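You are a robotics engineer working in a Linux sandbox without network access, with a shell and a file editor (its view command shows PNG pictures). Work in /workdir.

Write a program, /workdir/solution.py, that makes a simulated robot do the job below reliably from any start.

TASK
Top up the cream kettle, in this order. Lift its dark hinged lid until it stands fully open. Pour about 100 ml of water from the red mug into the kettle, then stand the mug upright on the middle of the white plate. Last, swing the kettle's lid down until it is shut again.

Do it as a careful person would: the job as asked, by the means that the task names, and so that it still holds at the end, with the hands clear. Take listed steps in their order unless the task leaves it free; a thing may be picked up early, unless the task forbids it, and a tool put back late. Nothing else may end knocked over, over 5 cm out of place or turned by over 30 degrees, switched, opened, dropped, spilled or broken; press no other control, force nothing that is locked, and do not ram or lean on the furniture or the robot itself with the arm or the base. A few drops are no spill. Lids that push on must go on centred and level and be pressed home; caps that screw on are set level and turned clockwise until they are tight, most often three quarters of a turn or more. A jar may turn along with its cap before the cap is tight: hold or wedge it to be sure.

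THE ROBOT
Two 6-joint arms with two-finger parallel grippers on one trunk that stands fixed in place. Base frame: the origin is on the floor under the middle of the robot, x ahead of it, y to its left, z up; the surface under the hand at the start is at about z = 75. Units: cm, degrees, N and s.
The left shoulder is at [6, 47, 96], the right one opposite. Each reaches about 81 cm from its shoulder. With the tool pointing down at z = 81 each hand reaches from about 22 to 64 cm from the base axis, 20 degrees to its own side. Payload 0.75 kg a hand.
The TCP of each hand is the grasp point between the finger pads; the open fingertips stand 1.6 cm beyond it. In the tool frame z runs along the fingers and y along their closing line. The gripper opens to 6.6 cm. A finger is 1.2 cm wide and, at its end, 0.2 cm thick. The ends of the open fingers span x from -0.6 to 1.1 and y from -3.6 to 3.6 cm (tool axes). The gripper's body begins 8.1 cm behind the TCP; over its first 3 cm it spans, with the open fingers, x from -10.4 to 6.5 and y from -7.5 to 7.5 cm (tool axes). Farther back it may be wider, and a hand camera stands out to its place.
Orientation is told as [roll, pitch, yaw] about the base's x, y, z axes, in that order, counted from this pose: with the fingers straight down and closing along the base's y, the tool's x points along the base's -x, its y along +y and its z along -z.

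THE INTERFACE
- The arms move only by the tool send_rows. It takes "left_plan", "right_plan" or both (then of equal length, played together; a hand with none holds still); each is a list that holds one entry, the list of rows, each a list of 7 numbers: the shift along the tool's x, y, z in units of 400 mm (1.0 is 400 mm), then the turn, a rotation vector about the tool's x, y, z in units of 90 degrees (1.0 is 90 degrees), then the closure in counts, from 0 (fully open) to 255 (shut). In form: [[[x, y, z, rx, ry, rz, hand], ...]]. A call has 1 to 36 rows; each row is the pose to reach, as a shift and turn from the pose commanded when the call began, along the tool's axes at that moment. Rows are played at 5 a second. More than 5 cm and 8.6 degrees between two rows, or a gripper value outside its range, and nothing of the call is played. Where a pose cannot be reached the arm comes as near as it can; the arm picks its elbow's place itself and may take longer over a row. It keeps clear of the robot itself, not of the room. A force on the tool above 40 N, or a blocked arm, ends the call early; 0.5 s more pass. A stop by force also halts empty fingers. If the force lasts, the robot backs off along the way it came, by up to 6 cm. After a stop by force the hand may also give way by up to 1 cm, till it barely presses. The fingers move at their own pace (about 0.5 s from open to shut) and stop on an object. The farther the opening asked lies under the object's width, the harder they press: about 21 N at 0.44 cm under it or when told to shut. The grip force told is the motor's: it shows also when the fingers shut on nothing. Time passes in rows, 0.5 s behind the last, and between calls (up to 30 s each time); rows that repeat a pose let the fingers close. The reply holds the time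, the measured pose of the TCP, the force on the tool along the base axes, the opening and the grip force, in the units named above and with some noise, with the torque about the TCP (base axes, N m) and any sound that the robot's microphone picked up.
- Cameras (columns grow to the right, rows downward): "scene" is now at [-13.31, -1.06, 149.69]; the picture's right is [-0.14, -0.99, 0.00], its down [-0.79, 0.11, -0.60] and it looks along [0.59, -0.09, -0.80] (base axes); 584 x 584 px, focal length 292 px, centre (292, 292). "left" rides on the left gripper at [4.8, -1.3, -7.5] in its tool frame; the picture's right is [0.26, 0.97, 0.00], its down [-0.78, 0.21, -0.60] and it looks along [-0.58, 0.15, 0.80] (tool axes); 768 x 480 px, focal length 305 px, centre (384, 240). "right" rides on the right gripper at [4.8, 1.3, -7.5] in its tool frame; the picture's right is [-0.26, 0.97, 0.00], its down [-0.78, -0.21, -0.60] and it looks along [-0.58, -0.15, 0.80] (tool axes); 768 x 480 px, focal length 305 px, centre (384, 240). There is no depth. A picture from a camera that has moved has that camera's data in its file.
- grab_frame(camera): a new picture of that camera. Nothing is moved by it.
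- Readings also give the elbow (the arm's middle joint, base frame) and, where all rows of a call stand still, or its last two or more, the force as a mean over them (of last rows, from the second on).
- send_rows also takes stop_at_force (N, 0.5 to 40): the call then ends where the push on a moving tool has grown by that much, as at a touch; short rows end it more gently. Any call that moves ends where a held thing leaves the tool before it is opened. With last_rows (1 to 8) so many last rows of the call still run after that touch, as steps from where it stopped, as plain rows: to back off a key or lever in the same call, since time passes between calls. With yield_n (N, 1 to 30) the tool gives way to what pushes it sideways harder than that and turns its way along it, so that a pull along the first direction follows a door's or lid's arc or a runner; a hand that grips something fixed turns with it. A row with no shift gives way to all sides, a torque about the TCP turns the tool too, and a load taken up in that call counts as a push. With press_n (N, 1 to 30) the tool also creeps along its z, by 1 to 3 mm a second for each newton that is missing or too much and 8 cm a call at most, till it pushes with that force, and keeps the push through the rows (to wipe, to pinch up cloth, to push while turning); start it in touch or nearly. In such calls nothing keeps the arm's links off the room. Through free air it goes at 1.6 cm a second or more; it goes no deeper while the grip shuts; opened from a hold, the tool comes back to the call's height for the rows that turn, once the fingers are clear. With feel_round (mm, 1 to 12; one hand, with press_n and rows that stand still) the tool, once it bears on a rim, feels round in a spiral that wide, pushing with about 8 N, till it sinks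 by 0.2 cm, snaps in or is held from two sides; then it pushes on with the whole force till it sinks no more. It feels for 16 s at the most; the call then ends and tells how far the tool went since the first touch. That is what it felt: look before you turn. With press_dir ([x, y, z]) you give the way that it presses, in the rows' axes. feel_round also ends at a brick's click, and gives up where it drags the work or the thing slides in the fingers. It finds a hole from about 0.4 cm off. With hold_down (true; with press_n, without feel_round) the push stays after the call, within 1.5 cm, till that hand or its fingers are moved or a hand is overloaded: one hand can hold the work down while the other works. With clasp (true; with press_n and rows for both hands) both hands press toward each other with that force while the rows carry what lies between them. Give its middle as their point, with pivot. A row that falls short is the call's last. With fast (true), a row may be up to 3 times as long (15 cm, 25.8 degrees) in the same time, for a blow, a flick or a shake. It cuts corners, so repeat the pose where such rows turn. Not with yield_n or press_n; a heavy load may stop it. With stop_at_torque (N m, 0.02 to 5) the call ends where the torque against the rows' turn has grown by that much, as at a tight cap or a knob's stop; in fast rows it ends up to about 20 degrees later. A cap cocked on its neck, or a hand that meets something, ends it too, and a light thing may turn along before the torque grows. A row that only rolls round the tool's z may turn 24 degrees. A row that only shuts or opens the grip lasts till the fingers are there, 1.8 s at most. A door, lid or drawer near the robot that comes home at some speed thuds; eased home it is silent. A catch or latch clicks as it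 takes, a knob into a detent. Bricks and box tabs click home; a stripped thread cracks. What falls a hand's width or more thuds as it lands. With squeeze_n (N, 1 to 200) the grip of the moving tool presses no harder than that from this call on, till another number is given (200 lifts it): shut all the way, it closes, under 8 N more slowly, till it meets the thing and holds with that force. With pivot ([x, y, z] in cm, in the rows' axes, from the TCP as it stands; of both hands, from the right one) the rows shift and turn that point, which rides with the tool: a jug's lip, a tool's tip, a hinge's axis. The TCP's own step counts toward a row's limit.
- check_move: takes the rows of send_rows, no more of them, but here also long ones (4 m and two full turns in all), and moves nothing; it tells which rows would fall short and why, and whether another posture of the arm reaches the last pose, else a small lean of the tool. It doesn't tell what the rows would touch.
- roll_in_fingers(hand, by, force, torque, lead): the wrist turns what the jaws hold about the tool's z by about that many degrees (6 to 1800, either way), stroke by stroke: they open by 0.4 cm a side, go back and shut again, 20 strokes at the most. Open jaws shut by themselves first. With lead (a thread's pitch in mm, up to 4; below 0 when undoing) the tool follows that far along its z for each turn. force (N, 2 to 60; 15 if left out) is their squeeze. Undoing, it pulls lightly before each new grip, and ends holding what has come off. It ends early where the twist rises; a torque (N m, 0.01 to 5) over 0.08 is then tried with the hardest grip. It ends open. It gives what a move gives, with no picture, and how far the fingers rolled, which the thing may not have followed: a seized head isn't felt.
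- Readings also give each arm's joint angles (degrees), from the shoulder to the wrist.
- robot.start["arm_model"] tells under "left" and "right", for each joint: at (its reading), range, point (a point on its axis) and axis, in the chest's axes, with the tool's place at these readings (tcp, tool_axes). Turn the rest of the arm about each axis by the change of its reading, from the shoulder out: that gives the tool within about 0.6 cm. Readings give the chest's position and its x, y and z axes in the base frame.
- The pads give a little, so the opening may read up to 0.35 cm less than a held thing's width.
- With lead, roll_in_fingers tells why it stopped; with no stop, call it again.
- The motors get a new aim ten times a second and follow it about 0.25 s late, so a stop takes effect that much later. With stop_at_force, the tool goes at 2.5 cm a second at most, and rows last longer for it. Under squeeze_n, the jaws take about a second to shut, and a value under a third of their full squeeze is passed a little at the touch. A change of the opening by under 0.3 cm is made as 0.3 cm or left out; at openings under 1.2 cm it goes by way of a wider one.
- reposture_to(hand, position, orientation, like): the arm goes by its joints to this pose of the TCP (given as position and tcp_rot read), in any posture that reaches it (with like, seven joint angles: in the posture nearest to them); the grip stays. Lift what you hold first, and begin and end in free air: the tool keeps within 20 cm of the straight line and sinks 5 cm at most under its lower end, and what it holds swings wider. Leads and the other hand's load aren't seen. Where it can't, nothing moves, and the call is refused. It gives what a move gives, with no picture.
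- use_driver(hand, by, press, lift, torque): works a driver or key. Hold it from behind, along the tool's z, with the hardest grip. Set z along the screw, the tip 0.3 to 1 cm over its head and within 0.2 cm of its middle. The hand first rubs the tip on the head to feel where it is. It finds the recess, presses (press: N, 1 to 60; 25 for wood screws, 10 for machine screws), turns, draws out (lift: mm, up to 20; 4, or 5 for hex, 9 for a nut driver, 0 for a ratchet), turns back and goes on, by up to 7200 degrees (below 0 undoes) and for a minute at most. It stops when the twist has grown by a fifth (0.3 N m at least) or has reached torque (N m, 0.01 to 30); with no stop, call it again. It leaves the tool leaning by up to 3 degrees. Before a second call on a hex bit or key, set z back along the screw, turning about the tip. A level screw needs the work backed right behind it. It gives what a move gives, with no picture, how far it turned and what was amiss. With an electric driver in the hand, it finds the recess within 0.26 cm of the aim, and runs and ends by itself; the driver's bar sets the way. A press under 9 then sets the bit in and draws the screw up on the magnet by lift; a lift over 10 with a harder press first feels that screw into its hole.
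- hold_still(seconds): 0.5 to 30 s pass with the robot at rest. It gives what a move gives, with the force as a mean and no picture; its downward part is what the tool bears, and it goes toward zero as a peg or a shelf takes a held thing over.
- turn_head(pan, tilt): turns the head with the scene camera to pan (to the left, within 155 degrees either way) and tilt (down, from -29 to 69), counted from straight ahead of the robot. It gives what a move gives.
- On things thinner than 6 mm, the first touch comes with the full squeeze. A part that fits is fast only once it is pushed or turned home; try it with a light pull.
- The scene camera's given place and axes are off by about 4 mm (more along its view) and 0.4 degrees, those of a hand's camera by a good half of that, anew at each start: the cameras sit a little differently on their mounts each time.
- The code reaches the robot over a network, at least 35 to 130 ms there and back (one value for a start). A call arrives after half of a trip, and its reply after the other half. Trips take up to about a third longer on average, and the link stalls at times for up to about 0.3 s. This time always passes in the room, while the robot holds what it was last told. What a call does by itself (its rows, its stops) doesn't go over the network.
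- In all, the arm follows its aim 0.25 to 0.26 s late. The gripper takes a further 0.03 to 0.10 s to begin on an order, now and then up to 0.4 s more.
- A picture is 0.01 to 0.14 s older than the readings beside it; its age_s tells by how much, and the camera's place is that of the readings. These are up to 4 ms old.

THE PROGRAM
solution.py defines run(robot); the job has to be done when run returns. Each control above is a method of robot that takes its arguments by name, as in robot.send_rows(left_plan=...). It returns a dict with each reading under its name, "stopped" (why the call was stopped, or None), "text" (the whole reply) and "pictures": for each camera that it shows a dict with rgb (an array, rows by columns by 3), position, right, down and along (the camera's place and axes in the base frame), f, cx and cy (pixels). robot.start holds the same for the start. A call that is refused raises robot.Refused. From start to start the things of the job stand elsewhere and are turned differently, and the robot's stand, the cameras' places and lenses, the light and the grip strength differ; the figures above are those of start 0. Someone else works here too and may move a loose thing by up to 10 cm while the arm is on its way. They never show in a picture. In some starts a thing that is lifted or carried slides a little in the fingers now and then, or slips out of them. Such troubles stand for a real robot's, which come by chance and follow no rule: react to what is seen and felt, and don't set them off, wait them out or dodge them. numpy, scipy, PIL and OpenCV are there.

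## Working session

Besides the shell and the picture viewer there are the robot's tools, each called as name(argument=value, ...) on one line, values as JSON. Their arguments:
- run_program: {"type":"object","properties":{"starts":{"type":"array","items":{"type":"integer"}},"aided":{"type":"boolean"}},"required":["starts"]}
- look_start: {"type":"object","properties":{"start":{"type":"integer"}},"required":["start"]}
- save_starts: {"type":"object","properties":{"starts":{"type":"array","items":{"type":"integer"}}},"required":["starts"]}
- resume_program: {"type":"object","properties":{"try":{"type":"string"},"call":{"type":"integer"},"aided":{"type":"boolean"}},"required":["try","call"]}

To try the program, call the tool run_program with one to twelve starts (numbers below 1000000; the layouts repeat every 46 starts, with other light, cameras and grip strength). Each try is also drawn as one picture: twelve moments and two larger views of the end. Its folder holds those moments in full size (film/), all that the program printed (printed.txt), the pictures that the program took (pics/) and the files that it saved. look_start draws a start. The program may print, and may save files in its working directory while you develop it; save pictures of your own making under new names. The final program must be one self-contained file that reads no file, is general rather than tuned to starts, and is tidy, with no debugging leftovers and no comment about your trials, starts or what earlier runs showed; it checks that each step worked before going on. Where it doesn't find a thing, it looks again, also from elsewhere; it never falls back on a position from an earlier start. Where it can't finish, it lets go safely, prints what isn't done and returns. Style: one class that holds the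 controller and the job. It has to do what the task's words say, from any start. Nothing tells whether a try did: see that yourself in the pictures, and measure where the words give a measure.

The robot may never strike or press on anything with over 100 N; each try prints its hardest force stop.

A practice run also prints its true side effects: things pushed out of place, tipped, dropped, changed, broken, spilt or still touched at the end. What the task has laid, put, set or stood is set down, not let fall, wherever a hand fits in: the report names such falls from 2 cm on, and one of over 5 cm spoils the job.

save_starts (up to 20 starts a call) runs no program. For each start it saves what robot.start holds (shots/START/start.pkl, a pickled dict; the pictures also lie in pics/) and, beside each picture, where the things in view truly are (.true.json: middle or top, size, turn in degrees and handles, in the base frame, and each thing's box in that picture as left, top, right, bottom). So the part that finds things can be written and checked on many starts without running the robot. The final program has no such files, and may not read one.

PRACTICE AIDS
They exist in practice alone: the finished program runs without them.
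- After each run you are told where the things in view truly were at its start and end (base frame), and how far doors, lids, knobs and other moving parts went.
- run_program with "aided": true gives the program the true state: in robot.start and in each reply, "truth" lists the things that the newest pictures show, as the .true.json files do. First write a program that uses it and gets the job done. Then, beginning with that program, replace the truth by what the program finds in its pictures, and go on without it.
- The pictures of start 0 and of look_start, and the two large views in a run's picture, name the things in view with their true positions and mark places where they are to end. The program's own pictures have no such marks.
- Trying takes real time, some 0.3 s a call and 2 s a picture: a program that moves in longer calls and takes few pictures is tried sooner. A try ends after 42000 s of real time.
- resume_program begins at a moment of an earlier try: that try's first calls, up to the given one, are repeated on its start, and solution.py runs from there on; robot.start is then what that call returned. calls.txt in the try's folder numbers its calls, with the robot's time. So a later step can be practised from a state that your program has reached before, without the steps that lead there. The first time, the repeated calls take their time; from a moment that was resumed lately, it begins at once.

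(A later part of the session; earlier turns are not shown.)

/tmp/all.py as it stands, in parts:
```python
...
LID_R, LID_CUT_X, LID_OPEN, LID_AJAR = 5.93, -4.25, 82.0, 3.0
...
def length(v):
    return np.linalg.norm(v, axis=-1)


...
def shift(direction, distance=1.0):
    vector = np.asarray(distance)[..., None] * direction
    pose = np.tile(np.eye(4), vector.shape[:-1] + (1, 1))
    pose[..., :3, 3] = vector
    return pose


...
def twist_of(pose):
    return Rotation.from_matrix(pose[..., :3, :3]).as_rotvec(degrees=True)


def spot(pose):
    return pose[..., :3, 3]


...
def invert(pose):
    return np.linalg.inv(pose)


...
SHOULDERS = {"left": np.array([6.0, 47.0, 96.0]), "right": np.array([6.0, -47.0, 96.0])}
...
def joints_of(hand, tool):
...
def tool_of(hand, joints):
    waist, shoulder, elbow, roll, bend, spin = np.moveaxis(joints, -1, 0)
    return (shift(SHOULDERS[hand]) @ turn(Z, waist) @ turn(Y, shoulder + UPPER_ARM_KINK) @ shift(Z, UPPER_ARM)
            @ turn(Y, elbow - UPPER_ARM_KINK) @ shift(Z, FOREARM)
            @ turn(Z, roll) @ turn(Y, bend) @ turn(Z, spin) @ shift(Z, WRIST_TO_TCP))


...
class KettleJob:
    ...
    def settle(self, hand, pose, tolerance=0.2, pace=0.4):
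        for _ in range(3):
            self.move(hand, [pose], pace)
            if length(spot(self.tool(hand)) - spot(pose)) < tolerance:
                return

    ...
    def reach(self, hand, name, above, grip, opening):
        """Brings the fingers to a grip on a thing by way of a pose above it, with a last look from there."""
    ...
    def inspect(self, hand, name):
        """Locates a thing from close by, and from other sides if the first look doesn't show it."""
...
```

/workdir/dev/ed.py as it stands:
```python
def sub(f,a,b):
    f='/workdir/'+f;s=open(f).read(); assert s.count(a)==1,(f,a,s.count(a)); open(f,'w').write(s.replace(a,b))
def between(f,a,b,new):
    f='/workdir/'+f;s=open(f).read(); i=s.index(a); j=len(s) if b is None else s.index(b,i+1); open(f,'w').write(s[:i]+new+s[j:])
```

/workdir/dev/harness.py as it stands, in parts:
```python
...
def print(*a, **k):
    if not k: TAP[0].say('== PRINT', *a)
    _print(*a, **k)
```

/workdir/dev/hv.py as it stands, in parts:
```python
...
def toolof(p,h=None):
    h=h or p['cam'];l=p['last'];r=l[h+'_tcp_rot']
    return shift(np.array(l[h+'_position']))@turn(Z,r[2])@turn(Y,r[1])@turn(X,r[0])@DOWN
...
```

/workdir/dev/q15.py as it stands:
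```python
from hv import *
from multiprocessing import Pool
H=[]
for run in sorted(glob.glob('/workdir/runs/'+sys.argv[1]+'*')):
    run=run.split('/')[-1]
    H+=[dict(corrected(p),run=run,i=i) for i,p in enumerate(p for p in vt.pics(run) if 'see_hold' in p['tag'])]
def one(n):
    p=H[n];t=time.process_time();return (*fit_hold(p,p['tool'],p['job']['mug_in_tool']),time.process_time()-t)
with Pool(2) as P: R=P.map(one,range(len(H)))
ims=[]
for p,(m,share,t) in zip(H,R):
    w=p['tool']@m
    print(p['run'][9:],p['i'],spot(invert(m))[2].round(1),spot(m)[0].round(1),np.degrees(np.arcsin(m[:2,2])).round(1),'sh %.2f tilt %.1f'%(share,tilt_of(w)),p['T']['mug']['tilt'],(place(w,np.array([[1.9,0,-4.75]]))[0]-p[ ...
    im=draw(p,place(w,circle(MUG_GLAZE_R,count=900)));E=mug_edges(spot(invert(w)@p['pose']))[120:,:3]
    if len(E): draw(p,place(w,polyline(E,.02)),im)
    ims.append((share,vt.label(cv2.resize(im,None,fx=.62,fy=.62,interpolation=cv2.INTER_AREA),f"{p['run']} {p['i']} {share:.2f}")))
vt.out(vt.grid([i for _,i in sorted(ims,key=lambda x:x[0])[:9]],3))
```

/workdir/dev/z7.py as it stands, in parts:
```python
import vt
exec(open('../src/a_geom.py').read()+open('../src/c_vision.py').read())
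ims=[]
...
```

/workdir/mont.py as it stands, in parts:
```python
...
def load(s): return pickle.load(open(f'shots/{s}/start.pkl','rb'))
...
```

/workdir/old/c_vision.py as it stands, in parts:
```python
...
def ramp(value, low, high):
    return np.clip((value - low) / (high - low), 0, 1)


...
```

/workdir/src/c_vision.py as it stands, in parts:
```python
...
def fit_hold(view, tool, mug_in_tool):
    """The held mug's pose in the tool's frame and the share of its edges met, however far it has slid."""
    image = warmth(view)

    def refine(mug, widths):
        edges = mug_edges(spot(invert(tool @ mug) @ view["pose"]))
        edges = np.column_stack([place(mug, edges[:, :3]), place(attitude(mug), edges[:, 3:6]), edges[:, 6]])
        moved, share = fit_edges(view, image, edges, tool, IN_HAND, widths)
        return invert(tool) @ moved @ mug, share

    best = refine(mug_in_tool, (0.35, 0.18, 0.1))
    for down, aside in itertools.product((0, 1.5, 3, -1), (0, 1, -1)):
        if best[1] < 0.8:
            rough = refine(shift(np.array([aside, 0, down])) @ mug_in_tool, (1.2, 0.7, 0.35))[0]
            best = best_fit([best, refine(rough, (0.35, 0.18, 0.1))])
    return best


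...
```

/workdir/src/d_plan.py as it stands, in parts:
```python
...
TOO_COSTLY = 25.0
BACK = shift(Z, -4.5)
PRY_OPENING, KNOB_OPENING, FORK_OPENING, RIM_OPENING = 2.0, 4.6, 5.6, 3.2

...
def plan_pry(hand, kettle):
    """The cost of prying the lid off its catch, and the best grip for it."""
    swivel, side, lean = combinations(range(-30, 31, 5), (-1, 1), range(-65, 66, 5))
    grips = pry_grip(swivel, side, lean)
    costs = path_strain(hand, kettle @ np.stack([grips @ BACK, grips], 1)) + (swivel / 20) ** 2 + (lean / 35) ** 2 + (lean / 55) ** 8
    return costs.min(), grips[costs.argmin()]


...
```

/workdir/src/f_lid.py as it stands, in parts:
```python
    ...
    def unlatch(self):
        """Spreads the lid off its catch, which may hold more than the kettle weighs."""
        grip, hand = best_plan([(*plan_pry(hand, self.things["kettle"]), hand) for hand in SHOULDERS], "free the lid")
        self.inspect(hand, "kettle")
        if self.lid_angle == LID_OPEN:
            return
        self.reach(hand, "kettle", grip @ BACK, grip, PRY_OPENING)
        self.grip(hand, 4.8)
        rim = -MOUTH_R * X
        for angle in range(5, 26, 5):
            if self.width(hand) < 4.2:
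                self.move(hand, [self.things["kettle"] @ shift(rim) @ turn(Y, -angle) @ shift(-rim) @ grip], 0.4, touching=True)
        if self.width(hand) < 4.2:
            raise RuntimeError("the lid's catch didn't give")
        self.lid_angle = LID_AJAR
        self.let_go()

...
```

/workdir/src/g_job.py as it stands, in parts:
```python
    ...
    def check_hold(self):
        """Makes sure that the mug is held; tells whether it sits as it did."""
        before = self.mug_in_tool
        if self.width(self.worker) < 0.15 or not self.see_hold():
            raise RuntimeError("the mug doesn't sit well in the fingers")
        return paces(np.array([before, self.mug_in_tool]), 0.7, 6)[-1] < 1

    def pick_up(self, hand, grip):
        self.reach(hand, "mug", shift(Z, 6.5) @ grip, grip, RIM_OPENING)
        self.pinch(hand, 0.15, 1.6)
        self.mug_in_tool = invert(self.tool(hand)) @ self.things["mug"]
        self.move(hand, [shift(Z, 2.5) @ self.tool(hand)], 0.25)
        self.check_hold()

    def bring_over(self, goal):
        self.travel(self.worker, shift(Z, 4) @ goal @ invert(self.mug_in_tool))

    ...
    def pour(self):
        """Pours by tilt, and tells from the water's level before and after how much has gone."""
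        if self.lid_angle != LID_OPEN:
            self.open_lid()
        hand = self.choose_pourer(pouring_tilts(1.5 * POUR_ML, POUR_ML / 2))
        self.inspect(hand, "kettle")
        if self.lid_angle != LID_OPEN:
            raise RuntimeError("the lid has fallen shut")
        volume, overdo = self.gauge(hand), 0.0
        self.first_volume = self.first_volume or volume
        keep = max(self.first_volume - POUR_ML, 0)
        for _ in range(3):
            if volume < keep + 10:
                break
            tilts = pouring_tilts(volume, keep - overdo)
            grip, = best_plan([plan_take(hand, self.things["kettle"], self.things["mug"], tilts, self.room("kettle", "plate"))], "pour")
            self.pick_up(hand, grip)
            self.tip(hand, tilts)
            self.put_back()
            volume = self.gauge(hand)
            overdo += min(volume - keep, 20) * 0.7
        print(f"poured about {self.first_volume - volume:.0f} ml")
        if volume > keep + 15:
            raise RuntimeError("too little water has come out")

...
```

View /workdir/v/a.png

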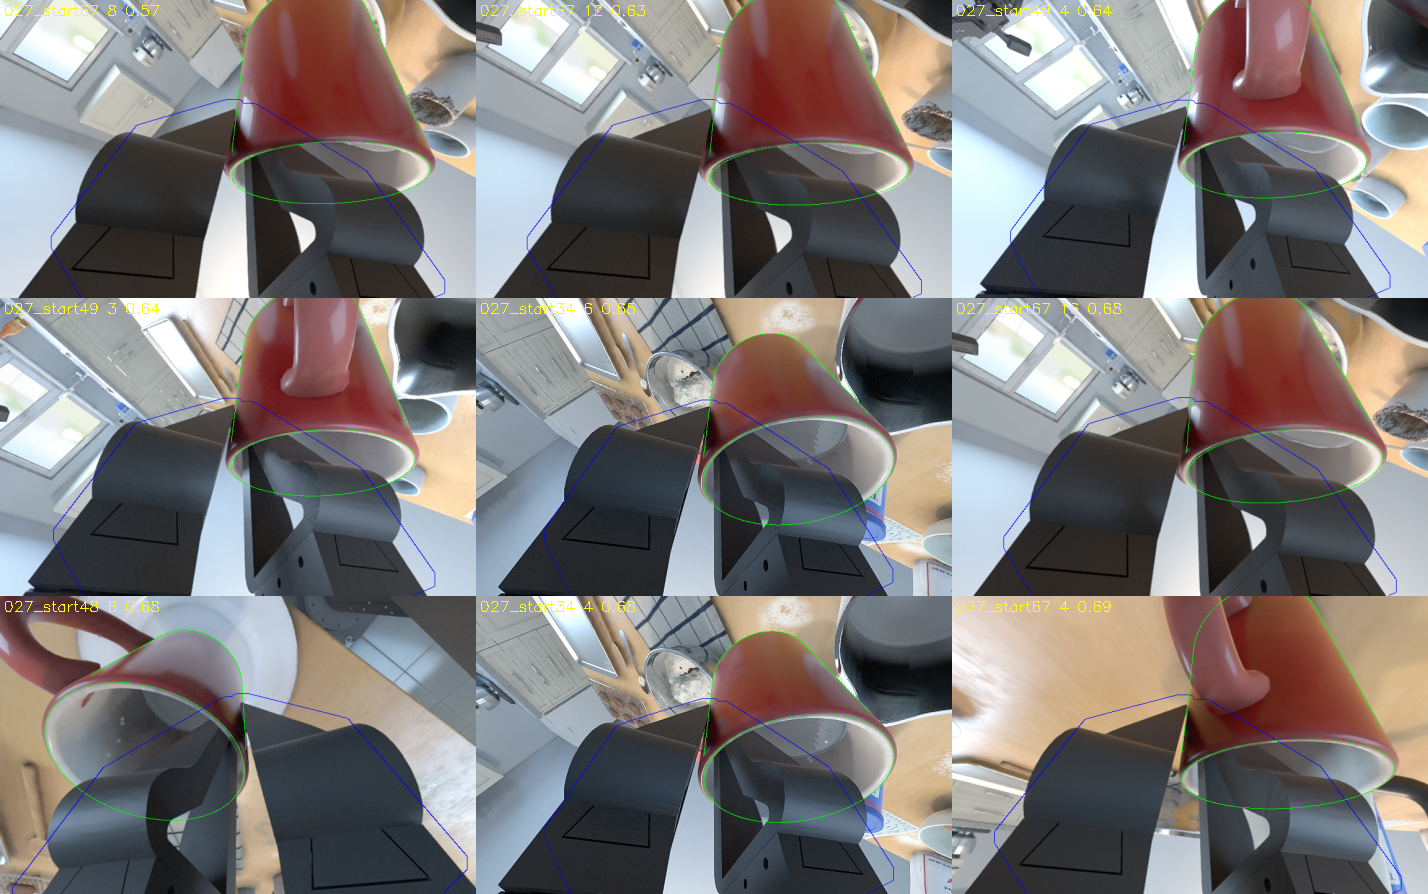

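```bash
cd /workdir/dev; cat > _e.py <<'E'
from ed import *
sub('src/c_vision.py','''        return invert(tool) @ moved @ mug, share
''','''        mug = invert(tool) @ moved @ mug
        return mug, share - ramp(length(twist_of(mug @ invert(mug_in_tool))), 12, 100)
''')
sub('src/c_vision.py','''"""The held mug's pose in the tool's frame and the share of its edges met, however far it has slid."""''','''"""The held mug's pose in the tool's frame, however far it has slid, and how credible that is."""''')
E
python3 _e.py
export OMP_NUM_THREADS=1 OPENBLAS_NUM_THREADS=1; python3 q15.py 027_start49 | head -3; cat kl.py; python3 kl.py 027_start10 | head -70; cat t11.py
```

```text
49 0 -1.0 0.1 [-0.  -2.6] sh 0.94 tilt 2.4 1 [ 0.4 -0.5 -0.3] 0.8s
49 1 -1.3 0.2 [-0.9 -0.4] sh 0.76 tilt 1.6 1 [ 0.2 -0.3 -0.1] 1.2s
49 2 -1.4 -0.3 [-25.4   0.9] sh 0.89 tilt 2.1 2 [-0.4 -0.2 -0.2] 0.0s
# kl.py RUN : lid-related calls with the tool's pad relative to the true knob, in the lid's frame
from hv import *
for run in sys.argv[1:]:
    L=vt.log(run);T={};print('##',run);prev=None
    for n,(t,r) in enumerate(L):
        for x in r.get('truth') or []: T[x['name']]=x
        if n==0: continue
        J=r['job'];K=true_kettle(T);lid=T['kettle lid']['now']
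        now=(*spot(K)[:2],yaw_of(K));moved=prev is not None and (length(np.subtract(now[:2],prev[:2]))>.25 or abs(wrap(now[2]-prev[2]))>1.5);prev=now
        h=[h for h in SHOULDERS if h+'_plan' in r['args']]
        if not h: continue
        h=h[0]
        if not(moved or any(w in t for w in('swing_by_knob>move','knob>pinch','unlatch>grip','unlatch>move','fork>move','shut_lid>move'))): continue
        tool=tool_of(h,joints_of(h,toolof({'last':r},h))+J['offsets'][h]);B=J['things']['kettle']
        pad=place(invert(B@lid_pose(lid))@tool,PAD[None])[0]-KNOB
        print(n,t[-22:],h[0],'lid',lid,'K',np.round(now,1),T['kettle']['tilt'],'bel',(spot(B)-spot(K)).round(1),round(wrap(yaw_of(B)-now[2])),'pad',pad.round(1),'w',r[h+'_gripper_width'],'F',np.round(r[h+'_force']).astype(int),r.get('heard') or '','STOP' if r['stopped'] else '')
## 027_start10
36 open_lid>unlatch>grip l lid 6.3 K [  61.9   19.  -173. ] 0 bel [1.  0.4 0.2] 0 pad [-2.7 -1.9 -1.5] w 4.41 F [-1  9 14]  
38 unlatch>let_go>move l lid 2.9 K [  61.5   20.2 -163. ] 0 bel [ 1.4 -0.8  0.2] -10 pad [-1.3 -4.7 -1.6] w 1.97 F [28 -4 -4]  
53 ing_by_knob>pinch>grip l lid 2.9 K [  61.5   20.2 -163. ] 0 bel [1.  0.7 0.4] -3 pad [-0.2  0.1  0.1] w 2.12 F [3 0 0]  
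54 lid>swing_by_knob>move l lid 52.9 K [  60.    20.4 -158. ] 8 bel [2.4 0.4 0.4] -8 pad [2.  0.1 4. ] w 2.03 F [ 6 -2 14]  
55 ng_by_knob>let_go>grip l lid 2.9 K [  61.4   20.8 -157. ] 0 bel [1.1 0.1 0.4] -9 pad [9.1 0.1 4.1] w 4.55 F [-3  4  4]  
78 open_lid>unlatch>grip l lid 11.6 K [  61.3   20.8 -157. ] 0 bel [0.7 0.7 0.3] 1 pad [-2.5 -1.3 -2.6] w 4.47 F [-2  6 10]  
80 unlatch>let_go>move l lid 2.9 K [  61.2   21.  -154. ] 0 bel [0.8 0.4 0.3] -2 pad [-2.7 -5.  -0.9] w 2.03 F [20 -2 -3]  
95 ing_by_knob>pinch>grip l lid 2.8 K [  61.2   21.  -154. ] 0 bel [0.9 0.7 0.3] -3 pad [ 0.3 -0.1 -0.5] w 2.06 F [ 1 -2  0]  
96 lid>swing_by_knob>move l lid 37.3 K [  60.9   21.2 -152. ] 1 bel [1.3 0.5 0.3] -5 pad [ 0.7 -0.2  0.3] w 2.06 F [ 20 -11  -3]  
97 lid>swing_by_knob>move l lid 71.5 K [  60.4   21.4 -150. ] 4 bel [1.7 0.3 0.3] -7 pad [ 0.5 -0.2  1.6] w 2.06 F [ 7 -1 11]  
98 ng_by_knob>let_go>grip l lid 2.9 K [  61.    21.5 -149. ] 0 bel [1.1 0.2 0.3] -8 pad [ 9.  -0.1  4.2] w 4.58 F [-1  3  4]  
124 open_lid>unlatch>grip l lid 8.8 K [  61.    21.6 -150. ] 0 bel [0.9 0.9 0.6] 1 pad [-2.7 -0.9 -2.4] w 4.67 F [12  2  4]  
141 ing_by_knob>pinch>grip l lid 3.5 K [  61.    21.6 -150. ] 0 bel [0.9 0.8 0.3] -1 pad [0.  0.2 0.3] w 2.12 F [-12   6   0]  
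142 lid>swing_by_knob>move l lid 35.5 K [  60.8   21.7 -149. ] 1 bel [1.1 0.6 0.3] -2 pad [0.2 0.  1. ] w 2.0 F [ 19 -12   0]  
143 lid>swing_by_knob>move l lid 76.6 K [  60.8   21.6 -151. ] 0 bel [1.1 0.8 0.3] 0 pad [-0.7  0.8  1.7] w 0.0 F [-2  2 -1]  STOP
293 ing_by_knob>pinch>grip l lid 81.4 K [  60.7   21.5 -152. ] 0 bel [0.8 0.8 0.1] -1 pad [0.2 0.2 0.2] w 2.12 F [-2  2  3]  
294 lid>swing_by_knob>move l lid 2.1 K [  60.9   21.6 -154. ] 1 bel [0.6 0.7 0.1] 1 pad [ 0.1  0.1 -0.3] w 2.12 F [-26  12   0]  
316 shut_lid>move l lid -0.0 K [  60.7   21.6 -154. ] 0 bel [1.3 0.7 0.2] 0 pad [-1.3 -2.5 -0.7] w 0.0 F [11 -4 18] click 
317 shut_lid>move l lid -0.0 K [  60.7   21.6 -154. ] 0 bel [1.3 0.7 0.2] 0 pad [-1.  -2.7  0.3] w 0.0 F [ 4 -2 -4]  
from hv import *
rng=np.random.default_rng(1)
for s in range(36):
    k=true_kettle(vt.truth(s));rel=wrap(yaw_of(k)-bearing(spot(k)-SHOULDERS['left']))
    ks=[k]+[shift(np.r_[rng.uniform(-1,1,2),0])@k@turn(Z,rng.uniform(-9,9)) for _ in range(3)]
    pry=[[plan_pry(h,q)[0] for h in SHOULDERS] for q in ks]
    kn=[min(min(plan_knob(h,q)[0],plan_fork(h,q,False)[0]) for h in SHOULDERS) for q in ks]
    print(s,spot(k)[:2].round(),'d %.0f rel %.0f'%(length(spot(k)-SHOULDERS['left']),rel),'pry',np.min(pry,1).round(1),'LR'[np.argmin(pry[0])],'swing',np.round(kn,1))
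```

```bash
cd /workdir/dev; cat > _e.py <<'E'
from ed import *
sub('src/d_plan.py','''BACK = shift(Z, -4.5)
''','''BACK = shift(Z, -4.5)  # in the tool's frame
OUT_OF_SPOUT = shift(np.array([-2.7, 0, 3.6]))  # in the kettle's frame
''')
sub('src/d_plan.py','np.stack([grips @ BACK, grips], 1)) + (swivel / 20) ** 2 + (lean / 35) ** 2 + (lean / 55) ** 8','''np.stack([OUT_OF_SPOUT @ grips, grips], 1))
    costs += (swivel / 20) ** 2 + (lean / 35) ** 2 + (lean / 55) ** 8''')
sub('src/f_lid.py','self.reach(hand, "kettle", grip @ BACK, grip, PRY_OPENING)','self.reach(hand, "kettle", OUT_OF_SPOUT @ grip, grip, PRY_OPENING)')
sub('src/f_lid.py','''        self.inspect(hand, "kettle")
        self.reach(hand, "kettle", shift(Z, 5) @ touch''','''        self.inspect(hand, "kettle")
        if self.lid_angle == LID_OPEN:
            raise RuntimeError("the lid is still up")
        self.reach(hand, "kettle", shift(Z, 5) @ touch''')
sub('src/g_job.py','''        self.check_hold()
        self.settle(hand, mugs[8]''','''        self.check_hold()
        if spot(invert(self.mug_in_tool))[2] > 0:
            raise RuntimeError("the mug has slid to the fingertips")
        self.settle(hand, mugs[8]''')
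E
python3 _e.py
cat > q21.py <<'E'
from hv import *
for run in sorted(glob.glob('/workdir/runs/'+sys.argv[1]+'*')):
    import pickle
    L=pickle.load(open(run+'/log.pkl','rb'));print(run);line=[]
    for n,(t,r) in enumerate(L):
        if 'settle' in t:
            h=[h for h in SHOULDERS if h+'_plan' in r['args']][0];J=r['job']
            q=joints_of(h,toolof({'last':r},h))+J['offsets'][h];e=length(spot(tool_of(h,q))-spot(J['aimed'][h]))
            line.append((n,e,q-joints_of(h,J['aimed'][h]),q))
        elif line:
            print(line[0][0],L[line[0][0]][0][:6],t[:14],np.round([l[1] for l in line],2),*((line[-1][3].round(),[l[2].round(1).tolist() for l in line[-3:]]) if line[-1][1]>.3 else ()));line=[]
E
python3 q21.py 027;export OMP_NUM_THREADS=1 OPENBLAS_NUM_THREADS=1;  python3 t11.py
```

```text
/workdir/runs/027_start10
30 reach> open_lid>unlat [0.42 0.52 0.32 0.72 0.69 0.66] [  -7.   51.   49.  -65.   66. -134.] [[0.4, -0.2, -0.5, 0.5, -0.2, -0.8], [0.5, 0.0, -0.2, -1.0, -0.2, 0.3], [0.5, -0.1, -0.3, -0.2, -0.1, 0.1]]
48 reach> swing_by_knob> [1.35 0.9  0.54 0.33 0.08]
72 reach> open_lid>unlat [1.26 0.6  0.73 0.31 0.23 0.19]
89 reach> swing_by_knob> [1.16 0.96 0.6  0.28 0.24 0.63] [-27.  36.  58.  14.  58. 157.] [[0.2, 0.2, -0.0, -0.5, 0.1, 0.5], [-0.1, 0.3, -0.1, 0.8, -0.5, -0.2], [0.0, 0.3, 0.3, 0.3, 0.4, 0.3]]
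118 reach> open_lid>unlat [1.23 0.47 0.28 0.18 0.25 0.04]
135 reach> swing_by_knob> [1.02 0.8  0.65 0.37 0.36 0.05]
177 reach> pick_up>pinch> [0.07 0.18 0.27 0.07]
205 set_do put_back>set_d [0.65 0.74 0.57] [-62.  48.  61.  25.  68. -85.] [[0.1, 0.6, -0.1, -0.2, 0.5, -0.3], [0.1, 0.6, 0.3, 0.4, -0.4, 0.5], [-0.1, 0.4, 0.2, -0.0, 0.3, 0.2]]
258 reach> pick_up>pinch> [0.54 0.45 0.31 0.23 0.44 0.55] [  52.   41.   74.    0.   66. -111.] [[0.0, -0.3, 0.1, -0.1, 0.3, -0.1], [-0.1, 0.5, 0.0, -0.0, -0.2, 0.1], [0.3, 0.5, -0.0, 0.0, 0.3, -0.0]]
271 set_do carry>set_down [0.44 0.31 0.25]
288 reach> swing_by_knob> [0.21 0.34 0.25 0.25 0.11]
310 reach> shut_lid>move [0.26 0.69 0.04 0.22 0.16 0.35] [-20.  32.  63.   0.  55.  -1.] [[-0.0, -0.2, 0.0, 0.2, -0.2, 0.7], [0.1, -0.2, 0.0, -0.4, 0.3, -0.2], [0.1, 0.4, -0.1, -0.6, 0.1, 0.7]]
/workdir/runs/027_start34
31 reach> open_lid>unlat [0.7  0.28 0.17 0.44 0.36 0.34] [  -6.   45.   57.  -57.   84. -128.] [[0.1, -0.1, -0.2, -0.6, -0.1, 0.4], [0.2, 0.0, -0.0, -1.1, -0.2, 0.4], [0.2, -0.1, -0.0, -0.7, -0.2, 0.2]]
49 reach> swing_by_knob> [0.33 0.19 0.46 0.48 0.21]
86 reach> pick_up>pinch> [0.44 0.79 0.24 0.37 0.56 0.33] [-62.  44.  67.  -5.  56.  20.] [[0.1, -0.1, -0.6, -0.1, 0.7, 0.1], [-0.2, 0.4, 0.3, 0.4, -0.4, -0.4], [0.0, 0.4, -0.2, 0.1, 0.3, 0.0]]
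103 set_do put_back>set_d [1.89 1.29 1.28] [-62.  43.  64.  -6.  59.  21.] [[-0.5, -1.0, -1.1, -0.7, 0.3, 0.1], [-0.4, -1.3, 0.3, -0.2, -0.7, -0.2], [-0.4, -0.8, -0.6, -0.2, 0.4, 0.0]]
138 reach> pick_up>pinch> [0.36 0.94 0.33 0.57 0.92 0.83] [-63.  47.  64.   0.  57.   1.] [[-0.1, -0.1, -0.7, -0.0, 0.6, 0.1], [0.2, 0.8, 0.1, 0.0, -0.4, -0.5], [-0.2, 0.8, -0.2, 0.3, 0.6, 0.2]]
168 set_do put_back>set_d [1.   0.92 1.34] [-62.  52.  51.  -1.  71.   2.] [[-0.2, 1.3, -0.6, 0.5, 0.6, -0.6], [0.0, 1.3, -0.7, -0.1, 0.5, 0.0], [0.1, 1.1, 0.3, 0.1, -0.3, 0.1]]
221 reach> pick_up>pinch> [0.34 0.36 0.31 0.23 0.27 0.33] [ 57.  37.  80.  -0.  64. -60.] [[-0.1, 0.2, -0.3, -0.4, 0.1, 0.1], [0.1, 0.1, -0.0, 0.4, 0.0, -0.3], [-0.2, 0.2, 0.1, -0.0, -0.1, -0.2]]
234 set_do carry>set_down [0.15]
250 reach> shut_lid>move [0.66 0.49 0.39 1.31 1.27 1.17] [-21.  19.  81.  -7.  60.  17.] [[0.2, -0.9, -0.8, -0.6, 0.1, 0.3], [0.3, -1.3, -0.0, -0.5, -0.6, -1.0], [0.2, -1.3, -0.0, -0.6, 0.1, -1.5]]
276 reach> swing_by_knob> [0.24 0.15 0.35 0.25 0.16]
299 reach> shut_lid>move [0.09 0.2  0.37 0.2 ]
/workdir/runs/027_start48
35 reach> open_lid>unlat [0.25 0.1  0.22 0.22 0.22]
71 reach> swing_by_knob> [0.32 1.22 0.9  0.22 0.16 0.31] [ -32.   29.   70.  -18.   54. -145.] [[-0.1, 0.1, 0.2, 0.1, -0.4, -0.7], [-0.1, 0.1, -0.2, -0.3, 0.1, -0.2], [-0.0, 0.2, 0.1, 0.5, -0.2, -0.1]]
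96 reach> open_lid>unlat [0.27 0.12 0.22 0.21 0.22]
112 reach> swing_by_knob> [0.23 0.37 0.54 0.57 0.45 0.45] [ -36.   27.   74.   -8.   48. -168.] [[-0.3, 0.4, 0.1, 0.4, -0.1, -0.1], [-0.1, 0.6, -0.3, 0.1, 0.2, 0.0], [-0.0, 0.6, -0.3, 0.0, 0.2, 0.0]]
148 reach> pick_up>pinch> [1.38 2.2  1.37 0.77 1.05 1.  ] [-67.  51.  57.   4.  60. -15.] [[0.3, 0.8, -0.1, -0.2, 0.1, -0.4], [-0.1, 0.7, 0.5, 0.9, -0.4, -0.2], [0.1, 0.7, 0.3, 0.3, 0.1, 0.5]]
174 set_do put_back>set_d [1.01 1.01 1.02] [-67.  55.  47.   4.  70. -12.] [[-0.0, 0.9, -0.0, 0.4, 0.0, -0.4], [0.0, 1.0, 0.0, -0.2, -0.4, -0.0], [-0.2, 1.0, -0.1, 0.8, 0.4, -0.1]]
206 reach> pick_up>pinch> [0.18 0.07]
215 set_do carry>set_down [0.22]
228 reach> swing_by_knob> [0.61 0.41 0.17 0.32 0.28 0.41] [ -12.   17.  109. -100.   63.  -73.] [[0.0, 0.3, 0.1, -0.0, -0.1, 0.6], [-0.1, 0.3, 0.1, -0.2, -0.2, -0.2], [0.0, 0.2, -0.1, 1.0, -0.1, -0.1]]
251 reach> shut_lid>move [0.46 0.65 0.67 0.68 0.57 0.32] [-40.  32.  61.  -1.  67.   1.] [[-0.0, 0.3, 0.6, 0.9, -0.7, -0.8], [-0.0, 0.3, 0.3, 0.3, 0.1, -0.5], [-0.0, 0.3, -0.1, -0.4, 0.0, 0.4]]
/workdir/runs/027_start49
33 reach> open_lid>unlat [0.5  0.34 0.58 0.42 0.33 0.35] [44. 49. 53. 42. 20. -4.] [[0.1, -0.3, -0.3, -1.3, 0.4, 1.1], [-0.0, 0.0, -0.5, 0.0, 0.2, 0.3], [-0.0, 0.0, -0.2, 0.8, -0.4, -1.0]]
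69 reach> swing_by_knob> [0.21 0.41 0.14 0.23 0.1 ]
92 reach> pick_up>pinch> [0.08 0.19 0.26 0.22]
103 set_do carry>set_down [0.7  0.57 0.54] [ 66.  37.  79.  -3.  64. 126.] [[0.2, 0.7, 0.1, -0.1, 0.2, -0.1], [-0.2, 0.6, -0.0, 0.3, -0.3, 0.5], [0.2, 0.7, -0.1, -0.5, 0.2, 0.2]]
136 reach> pick_up>pinch> [0.2  0.21 0.2  0.1 ]
160 set_do put_back>set_d [0.52 0.29 0.16]
194 reach> pick_up>pinch> [0.42 0.09 0.24 0.61 0.21]
206 set_do carry>set_down [0.36 0.18]
225 reach> swing_by_knob> [0.25 0.16 0.28 0.36 0.46] [-41.   9. 129. 168.  49. -22.] [[-0.0, 0.2, 0.4, 0.4, 0.5, -0.4], [0.1, 0.2, -0.0, -0.0, -0.6, -0.4], [-0.0, -0.5, -0.1, -0.3, -0.1, 0.4]]
244 reach> swing_by_knob> [0.4  0.27 0.22 0.33 0.08]
264 reach> shut_lid>move [0.17 0.41 0.42 0.02]
/workdir/runs/027_start67
36 reach> open_lid>unlat [0.47 0.58 0.43 0.53 0.07]
57 reach> open_lid>unlat [0.16 0.08]
87 reach> swing_by_knob> [1.24 0.35 0.39 0.84 0.66 0.5 ] [ -36.   39.   62.  -25.   32. -150.] [[-0.2, -0.4, 1.5, 0.6, -0.2, -0.2], [-0.2, 0.4, -0.1, 0.2, 0.6, 0.3], [-0.1, 0.4, 0.0, 0.2, -0.2, -0.5]]
131 reach> pick_up>pinch> [0.77 0.96 0.69 0.17 0.8  0.63] [-62.  42.  75.  12.  37. -24.] [[-0.1, -0.2, 0.7, 0.8, -0.6, -0.6], [0.1, 0.4, 0.6, 0.3, -0.4, -0.0], [-0.1, 0.4, 0.2, -0.0, 0.3, -0.3]]
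142 set_do put_back>set_d [0.64 0.23]
172 reach> pick_up>pinch> [0.54 1.25 1.16 0.24 0.65 0.89] [-62.  42.  76.  17.  38. -35.] [[0.1, -0.1, 0.1, 0.6, 0.3, -0.4], [-0.1, 0.6, 0.2, 0.7, -0.6, -0.6], [-0.1, 0.6, 0.4, -0.2, -0.2, 0.5]]
184 set_do put_back>set_d [0.28 0.28 0.59] [-63.  41.  75.  17.  40. -34.] [[-0.2, 0.2, -0.0, 0.2, 0.0, -0.3], [0.1, 0.4, -0.1, 0.0, -0.4, -0.1], [-0.4, 0.3, 0.1, 0.0, 0.1, -0.3]]
214 reach> pick_up>pinch> [0.56 1.54 0.99 0.32 0.66 0.86] [-63.  44.  72.  21.  42. -43.] [[0.2, -0.1, 0.1, 0.6, -0.2, -0.2], [-0.2, 0.5, 0.3, 0.7, -0.2, -0.5], [-0.1, 0.4, 0.4, -0.3, 0.2, 0.4]]
225 set_do put_back>set_d [0.38 0.51 0.65] [-63.  43.  72.  20.  44. -42.] [[-0.0, 0.4, -0.0, 0.5, 0.0, -0.4], [-0.1, 0.4, 0.3, 0.4, -0.4, -0.4], [-0.0, 0.4, 0.3, 0.2, 0.1, 0.0]]
259 reach> pick_up>pinch> [0.52 0.61 0.18 0.4  0.91 0.47] [-46.  47.  66. -30.  70.  99.] [[-0.2, -0.2, 0.8, 0.2, -0.5, 0.0], [-0.2, 0.4, 0.8, 0.1, -0.4, 0.2], [0.0, 0.5, -0.0, -0.1, 0.3, -0.1]]
280 set_do put_back>set_d [1.11 1.2  0.87] [-47.  46.  65. -28.  70.  99.] [[-0.2, 0.9, 0.4, 0.4, -0.7, -0.3], [-0.1, 1.0, 0.3, 0.4, 0.1, -0.1], [0.0, 0.8, 0.2, 0.0, -0.3, 0.3]]
310 reach> pick_up>pinch> [0.65 0.55 0.54 0.17 0.53 0.65] [-47.  45.  70. -31.  64.  93.] [[-0.0, -0.2, 0.2, 0.2, -0.5, 0.1], [-0.0, 0.5, 0.2, -0.0, -0.3, -0.4], [0.0, 0.5, 0.1, -0.1, 0.4, 0.3]]
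330 set_do put_back>set_d [1.42 1.44 0.69] [-48.  44.  70. -29.  65.  92.] [[-0.2, 1.0, 0.7, 0.3, -0.4, 0.1], [-0.1, 1.0, 0.6, 0.3, -0.1, 0.0], [-0.0, 0.6, 0.2, -0.1, -0.1, -0.4]]
361 reach> pick_up>pinch> [0.58 0.73 0.62 0.2  0.68 0.7 ] [-47.  43.  74. -32.  59.  89.] [[0.1, 0.2, -0.1, 0.2, 0.2, 0.3], [-0.4, 0.2, 0.7, -0.1, -0.7, -0.1], [-0.1, 0.2, 0.7, -0.2, -0.2, 0.4]]
381 set_do put_back>set_d [1.52 1.51 0.91] [-49.  42.  72. -25.  62.  86.] [[-0.0, 1.0, 0.9, 0.1, -0.2, 0.6], [-0.1, 1.0, 0.7, 0.3, 0.0, -0.2], [-0.1, 0.6, 0.4, 0.2, -0.2, 0.1]]
/workdir/runs/027_start77
28 reach> open_lid>unlat [0.43 0.27 0.25 0.25 0.06]
42 reach> swing_by_knob> [0.38 0.67 0.05 0.24 0.4  0.18]
81 reach> pick_up>pinch> [0.26 0.25 0.16 0.18 0.04]
93 set_do carry>set_down [0.39 0.64 0.61] [61. 37. 78. -1. 65. 65.] [[0.1, 0.6, -0.2, -0.2, 0.1, 0.2], [-0.3, 0.6, 0.2, 0.3, -0.0, -0.5], [0.1, 0.6, 0.2, -0.4, -0.0, 0.2]]
121 reach> pick_up>pinch> [0.24 0.3  0.29 0.2  0.33 0.55] [-68.  37.  81.   6.  50. -21.] [[-0.1, -0.2, 0.0, 0.5, 0.0, -0.6], [0.0, 0.4, -0.0, 0.1, -0.2, 0.2], [0.0, 0.3, 0.2, 0.0, 0.5, -0.4]]
148 set_do put_back>set_d [0.7  0.69 0.61] [-68.  38.  77.   4.  56. -18.] [[0.1, 0.7, 0.1, 0.5, -0.3, 0.0], [-0.1, 0.7, -0.1, 0.1, 0.3, 0.0], [0.0, 0.6, 0.0, -0.1, 0.2, 0.1]]
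173 reach> pick_up>pinch> [0.55 0.71 0.26 0.41 0.33 0.3 ] [-66.  45.  64.   0.  71. -15.] [[-0.1, -0.5, 0.2, -0.1, -0.4, 0.1], [0.1, 0.3, 0.0, 0.0, -0.1, -0.5], [-0.2, 0.3, -0.1, 0.1, 0.2, -0.1]]
199 set_do put_back>set_d [0.69 0.6  0.6 ] [-67.  43.  64.   1.  72. -15.] [[-0.0, 0.7, 0.2, 0.3, -0.4, 0.3], [0.0, 0.7, -0.1, 0.1, 0.4, -0.4], [-0.1, 0.6, -0.0, -0.0, -0.2, -0.1]]
231 reach> pick_up>pinch> [0.27 0.31 0.24 0.22 0.28 0.13]
244 set_do carry>set_down [0.26 0.34 0.07]
261 reach> swing_by_knob> [0.63 0.17 0.15 0.23 0.18]
290 reach> shut_lid>move [0.25 0.26 0.09 0.22 0.32 0.18]
0 [42. 14.] d 49 rel 99 pry [0.  0.  0.1 0.1] R swing [0.  0.1 0.  0. ]
1 [45. 11.] d 53 rel 12 pry [0. 0. 0. 0.] L swing [2.5 2.5 2.5 2.5]
2 [53. 14.] d 57 rel 148 pry [3.1 2.7 3.2 4.7] R swing [0.3 0.3 0.3 0.5]
3 [52. 11.] d 59 rel -176 pry [ 6.   7.1  5.8 10.6] R swing [0.4 0.5 0.4 0.4]
4 [60. 24.] d 59 rel 107 pry [1.3 1.1 1.6 1.8] L swing [0.4 0.2 0.2 0.4]
5 [47.  4.] d 60 rel 145 pry [0.1 0.1 0.1 0.1] R swing [0.5 0.6 0.6 0.6]
6 [54. 29.] d 52 rel 120 pry [0.9 1.3 0.9 1. ] L swing [0. 0. 0. 0.]
7 [53. 19.] d 55 rel 140 pry [3.2 2.8 3.6 3.5] L swing [0.2 0.2 0.2 0.2]
8 [46.  8.] d 56 rel -106 pry [0.8 0.8 0.4 0.7] L swing [0.1 0.1 0.2 0.1]
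9 [50. 18.] d 52 rel 141 pry [2.5 1.9 3.5 2.2] L swing [0.1 0.  0.2 0. ]
10 [62. 19.] d 63 rel -146 pry [ 9.6 11.   8.7  9.6] L swing [0.9 1.  0.7 0.8]
11 [50. 24.] d 50 rel 22 pry [0. 0. 0. 0.] L swing [2.5 2.5 2.5 2.5]
12 [39. 14.] d 47 rel 142 pry [0.1 0.1 0.1 0.1] R swing [0. 0. 0. 0.]
13 [45. 13.] d 52 rel 137 pry [0.4 0.4 0.6 0.3] R swing [0. 0. 0. 0.]
14 [53. 26.] d 52 rel 108 pry [0.5 0.4 0.6 0.8] L swing [0. 0. 0. 0.]
15 [38. 10.] d 49 rel 131 pry [0. 0. 0. 0.] R swing [0. 0. 0. 0.]
16 [56. 22.] d 56 rel -75 pry [0.1 0.1 0.2 0.1] L swing [1.1 0.6 0.5 0.6]
17 [48. 14.] d 53 rel 117 pry [1.  1.2 0.8 1.3] L swing [0.  0.1 0.  0.1]
18 [54. 10.] d 61 rel 152 pry [2.2 2.6 2.6 2.7] R swing [0.6 0.6 0.6 0.6]
19 [46. 15.] d 52 rel -116 pry [0.8 0.8 1.2 0.9] L swing [0. 0. 0. 0.]
20 [49.  9.] d 58 rel 107 pry [0.  0.  0.  0.1] R swing [0.2 0.4 0.5 0.4]
21 [57.  5.] d 67 rel 135 pry [1.  1.2 0.8 0.9] R swing [1.4 1.1 1.  1.4]
22 [47.  9.] d 55 rel 112 pry [0. 0. 0. 0.] R swing [0.1 0.1 0.1 0.1]
23 [48. 19.] d 50 rel 124 pry [1.  0.6 0.8 1. ] L swing [0. 0. 0. 0.]
24 [54. 21.] d 55 rel -96 pry [0.4 0.2 0.2 0.5] L swing [0.2 0.2 0.4 0.1]
25 [54. 29.] d 52 rel -37 pry [0. 0. 0. 0.] L swing [2.5 2.5 2.5 2.5]
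26 [59. 28.] d 57 rel -73 pry [0.  0.  0.2 0.1] L swing [1.1 1.1 0.5 0.6]
27 [46. 21.] d 48 rel 30 pry [0. 0. 0. 0.] L swing [2.5 2.5 2.5 2.5]
28 [55. 35.] d 50 rel 1 pry [0. 0. 0. 0.] L swing [2.5 2.5 2.5 2.5]
29 [53. 18.] d 55 rel -127 pry [2.  3.  2.9 2.4] L swing [0.1 0.2 0.1 0.1]
30 [56. 27.] d 54 rel 125 pry [1.6 1.3 1.2 1.2] L swing [0.1 0.1 0.1 0.1]
31 [47. 14.] d 53 rel 62 pry [0. 0. 0. 0.] L swing [1.6 2.5 2.5 1.1]
32 [46. 36.] d 42 rel -160 pry [1.5 2.  0.8 1.8] L swing [0.2 0.3 0.1 0.2]
33 [48. 14.] d 53 rel -39 pry [0. 0. 0. 0.] L swing [2.5 2.5 2.5 2.5]
34 [54. 23.] d 54 rel -159 pry [5.5 4.8 4.8 5.9] L swing [0.1 0.2 0.1 0.1]
35 [49. 11.] d 56 rel 20 pry [0. 0. 0. 0.] L swing [2.5 2.5 2.5 2.5]
```

```bash
cd /workdir/dev; cat > q22.py <<'E'
from hv import *
import pickle
D=[]
for ri,run in enumerate(sorted(glob.glob('/workdir/runs/027*'))):
    L=pickle.load(open(run+'/log.pkl','rb'));prev=L[0][1]
    for n,(t,r) in enumerate(L[:-1]):
        if n and 'left_position' in r:
            for h in SHOULDERS:
                if h+'_plan' in r['args'] and ('settle' in t or 'travel' in t) and not r['stopped']:
                    q0=joints_of(h,toolof({'last':prev},h));T=toolof({'last':r},h);q1=joints_of(h,T);c1=L[n+1][1]['job']['commanded'][h];c0=r['job']['commanded'][h]
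                    D.append(dict(run=run[-2:],n=n,h=h,t=t,dq=q1-q0,dc=c1-c0,lag=c1-q1,lag0=c0-q0,q=q1,reach=length((spot(T@shift(Z,-12))-SHOULDERS[h])[:2]),mug=r['job']['mug_in_tool'] is not None))
            prev=r
pickle.dump(D,open('/tmp/lag.pkl','wb'))
for j in range(6):
    print('joint',j)
    for mug in (0,1):
      for lo,hi in ((0,40),(40,48),(48,53),(53,70)):
        o=[]
        for sg in (1,-1):
            v=[d['lag'][j] for d in D if lo<d['reach']<=hi and d['mug']==mug and sg*d['dq'][j]>.15 and sg*d['dc'][j]>0 and ('settle' in d['t'] or abs(d['dq'][j])>15)]
            o.append(f'{np.percentile(v,[10,50,90]).round(2)} n{len(v)}' if v else '-')
        if j in(1,2) or (mug==0 and lo==48): print('  mug',mug,lo,hi,*o)
for d in D:
    if d['run']=='67' and 170<d['n']<188 or d['run']=='48' and 147<d['n']<177 and 'settle' in d['t']: print(d['run'],d['n'],d['t'][:12],round(d['reach']),d['lag0'],'dc',d['dc'],'dq',d['dq'])
E
python3 q22.py
```

```text
joint 0
  mug 0 48 53 [0.04 0.16 0.31] n31 [-0.37 -0.12  0.19] n46
joint 1
  mug 0 0 40 [0.5  0.79 0.99] n17 [-1.25 -0.82  0.56] n34
  mug 0 40 48 [0.05 0.54 0.76] n20 [-1.81 -1.43 -0.95] n24
  mug 0 48 53 [-0.14  0.29  0.69] n59 [-2.39 -1.91 -1.65] n16
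  mug 0 53 70 [-0.23  0.28  0.73] n80 [-2.88 -2.47 -1.9 ] n20
  mug 1 0 40 [0.46 0.54 0.79] n5 [-1.37 -1.23 -1.13] n7
  mug 1 40 48 [0.59 0.59 0.59] n1 [-2.63 -1.82 -1.6 ] n5
  mug 1 48 53 [-0.24  0.08  0.24] n6 [-2.97 -2.87 -2.37] n5
  mug 1 53 70 [-0.54 -0.19  0.51] n11 [-3.26 -2.95 -2.51] n4
joint 2
  mug 0 0 40 [-0.66  0.2   0.53] n56 [-1.02 -0.63 -0.28] n30
  mug 0 40 48 [-0.42  0.25  0.63] n76 [-1.22 -0.5  -0.19] n48
  mug 0 48 53 [-0.51  0.31  0.65] n47 [-1.25 -0.41 -0.08] n63
  mug 0 53 70 [-0.6   0.32  1.03] n58 [-1.56 -0.5   0.06] n78
  mug 1 0 40 [0.03 0.27 0.41] n10 [-0.7 -0.6 -0.5] n2
  mug 1 40 48 [-0.23  0.01  0.21] n4 [-0.65 -0.6  -0.55] n2
  mug 1 48 53 [-0.93  0.24  0.27] n5 [-1.41 -0.53 -0.47] n6
  mug 1 53 70 [-0.9   0.1   1.32] n10 [-2.4  -1.12  0.25] n10
joint 3
  mug 0 48 53 [-0.79  0.13  0.61] n65 [-1.23 -0.52  0.39] n69
joint 4
  mug 0 48 53 [-0.1   0.15  0.52] n58 [-0.65 -0.38  0.1 ] n78
joint 5
  mug 0 48 53 [-0.1   0.21  0.64] n81 [-0.47 -0.14  0.25] n91
48 148 reach>settle 58 [ 0.21 -0.4  -1.37 -0.71  0.06  0.52] dc [-0.61  2.42  1.24  1.45 -2.64 -4.16] dq [-0.26  2.78  0.01  1.39 -2.14 -3.58]
48 149 reach>settle 57 [-0.14 -0.75 -0.13 -0.65 -0.44 -0.06] dc [ 0.5  -2.1   0.92 -0.74 -0.09  0.68] dq [ 0.23  0.11  1.13 -0.52 -0.45  0.16]
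48 150 reach>settle 57 [ 0.13 -2.96 -0.34 -0.87 -0.08  0.45] dc [-0.5  -0.9  -0.9  -0.22  0.79  0.05] dq [-0.4  -0.55 -0.58 -0.08  0.8   0.12]
48 151 reach>settle 57 [ 0.04 -3.31 -0.67 -1.01 -0.1   0.39] dc [ 0.5   4.66  3.48  0.27 -6.04 -1.25] dq [ 0.54  2.25  2.44 -0.13 -5.67 -0.87]
48 152 reach>settle 57 [-0.   -0.91  0.37 -0.62 -0.48  0.01] dc [-0.5  -1.2   0.22  0.97 -0.13  0.8 ] dq [-0.39 -0.02  0.64  1.09 -0.5   0.17]
48 153 reach>settle 57 [-0.11 -2.08 -0.05 -0.74 -0.1   0.64] dc [ 0.5  -0.73 -0.9  -0.92  0.83  0.24] dq [ 0.24 -0.03 -0.2  -0.58  0.49  0.76]
48 174 set_down>set 58 [-0.17 -1.06 -1.36 -0.68 -0.12  0.44] dc [-0.    6.36 -7.16 -0.64  6.55 -1.03] dq [-0.01  5.49 -7.16 -0.27  6.11 -0.67]
48 175 set_down>set 58 [-0.16 -0.19 -1.36 -1.05  0.32  0.08] dc [ 0.07 -2.1   0.01 -0.37 -0.2   0.76] dq [ 0.04  0.03  0.01 -0.59 -0.48  0.41]
48 176 set_down>set 58 [-0.14 -2.32 -1.35 -0.83  0.6   0.43] dc [-0.14 -0.9  -0.    1.02  0.45  0.03] dq [-0.25  0.   -0.11  0.97  0.89 -0.03]
67 172 reach>settle 54 [ 0.56  0.1  -1.72 -0.74  0.37  0.42] dc [ 0.14  2.05  2.12  1.16 -4.23 -1.15] dq [ 0.2   2.14  0.74  1.01 -3.44 -0.9 ]
67 173 reach>settle 54 [ 0.5   0.01 -0.34 -0.59 -0.42  0.17] dc [-0.45 -2.1   1.2  -0.66 -0.09  0.78] dq [-0.32  0.    1.21 -0.01 -0.47 -0.05]
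67 174 reach>settle 54 [ 0.37 -2.09 -0.35 -1.24 -0.05  1.  ] dc [ 0.25 -0.74 -0.9  -0.65  0.77  0.6 ] dq [ 0.13 -0.34 -0.02 -1.06  0.72  1.18]
67 175 reach>settle 54 [ 0.5  -2.5  -1.23 -0.83  0.    0.42] dc [ 0.13  5.33  1.95  2.96 -5.7  -3.69] dq [ 0.18  2.87  1.12  2.75 -5.01 -3.31]
67 176 reach>settle 54 [ 0.44 -0.04 -0.4  -0.61 -0.69  0.05] dc [-0.37  0.79 -0.12 -0.58 -0.34  0.78] dq [-0.19  0.7   0.18  0.1  -0.93 -0.14]
67 177 reach>settle 54 [ 0.26  0.05 -0.7  -1.29 -0.1   0.96] dc [ 0.14 -1.99 -0.25 -0.68  1.04  0.56] dq [ 0.02 -0.02  0.14 -0.92  0.42  1.05]
67 181 bring_over>t 54 [ 0.22 -3.17 -1.91 -0.74  0.34  0.75] dc [ 0.5  -1.49  1.28  0.95 -0.86  0.53] dq [ 0.22 -1.29  0.12  0.82 -0.38  0.37]
67 182 bring_over>t 54 [ 0.5  -3.37 -0.75 -0.61 -0.14  0.91] dc [-0.56 -0.14 -1.75 -1.12  2.6   0.65] dq [-0.39 -0.41 -0.42 -0.45  2.01  0.39]
67 184 set_down>set 54 [ 0.33 -3.1  -2.08 -1.28  0.45  1.18] dc [ 0.31  4.54  0.42  1.33 -4.21 -2.13] dq [ 0.15  1.83 -0.01  0.69 -3.48 -1.58]
67 185 set_down>set 54 [ 0.49 -0.39 -1.65 -0.64 -0.28  0.64] dc [ 0.16 -1.2   0.01 -0.16 -0.1   0.26] dq [ 0.27  0.13 -0.14 -0.15 -0.42  0.18]
67 186 set_down>set 54 [ 0.38 -1.71 -1.49 -0.65  0.05  0.71] dc [-0.61 -0.36  1.02 -0.01  0.7   0.07] dq [-0.53 -0.06  0.25  0.02  0.53 -0.27]
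```

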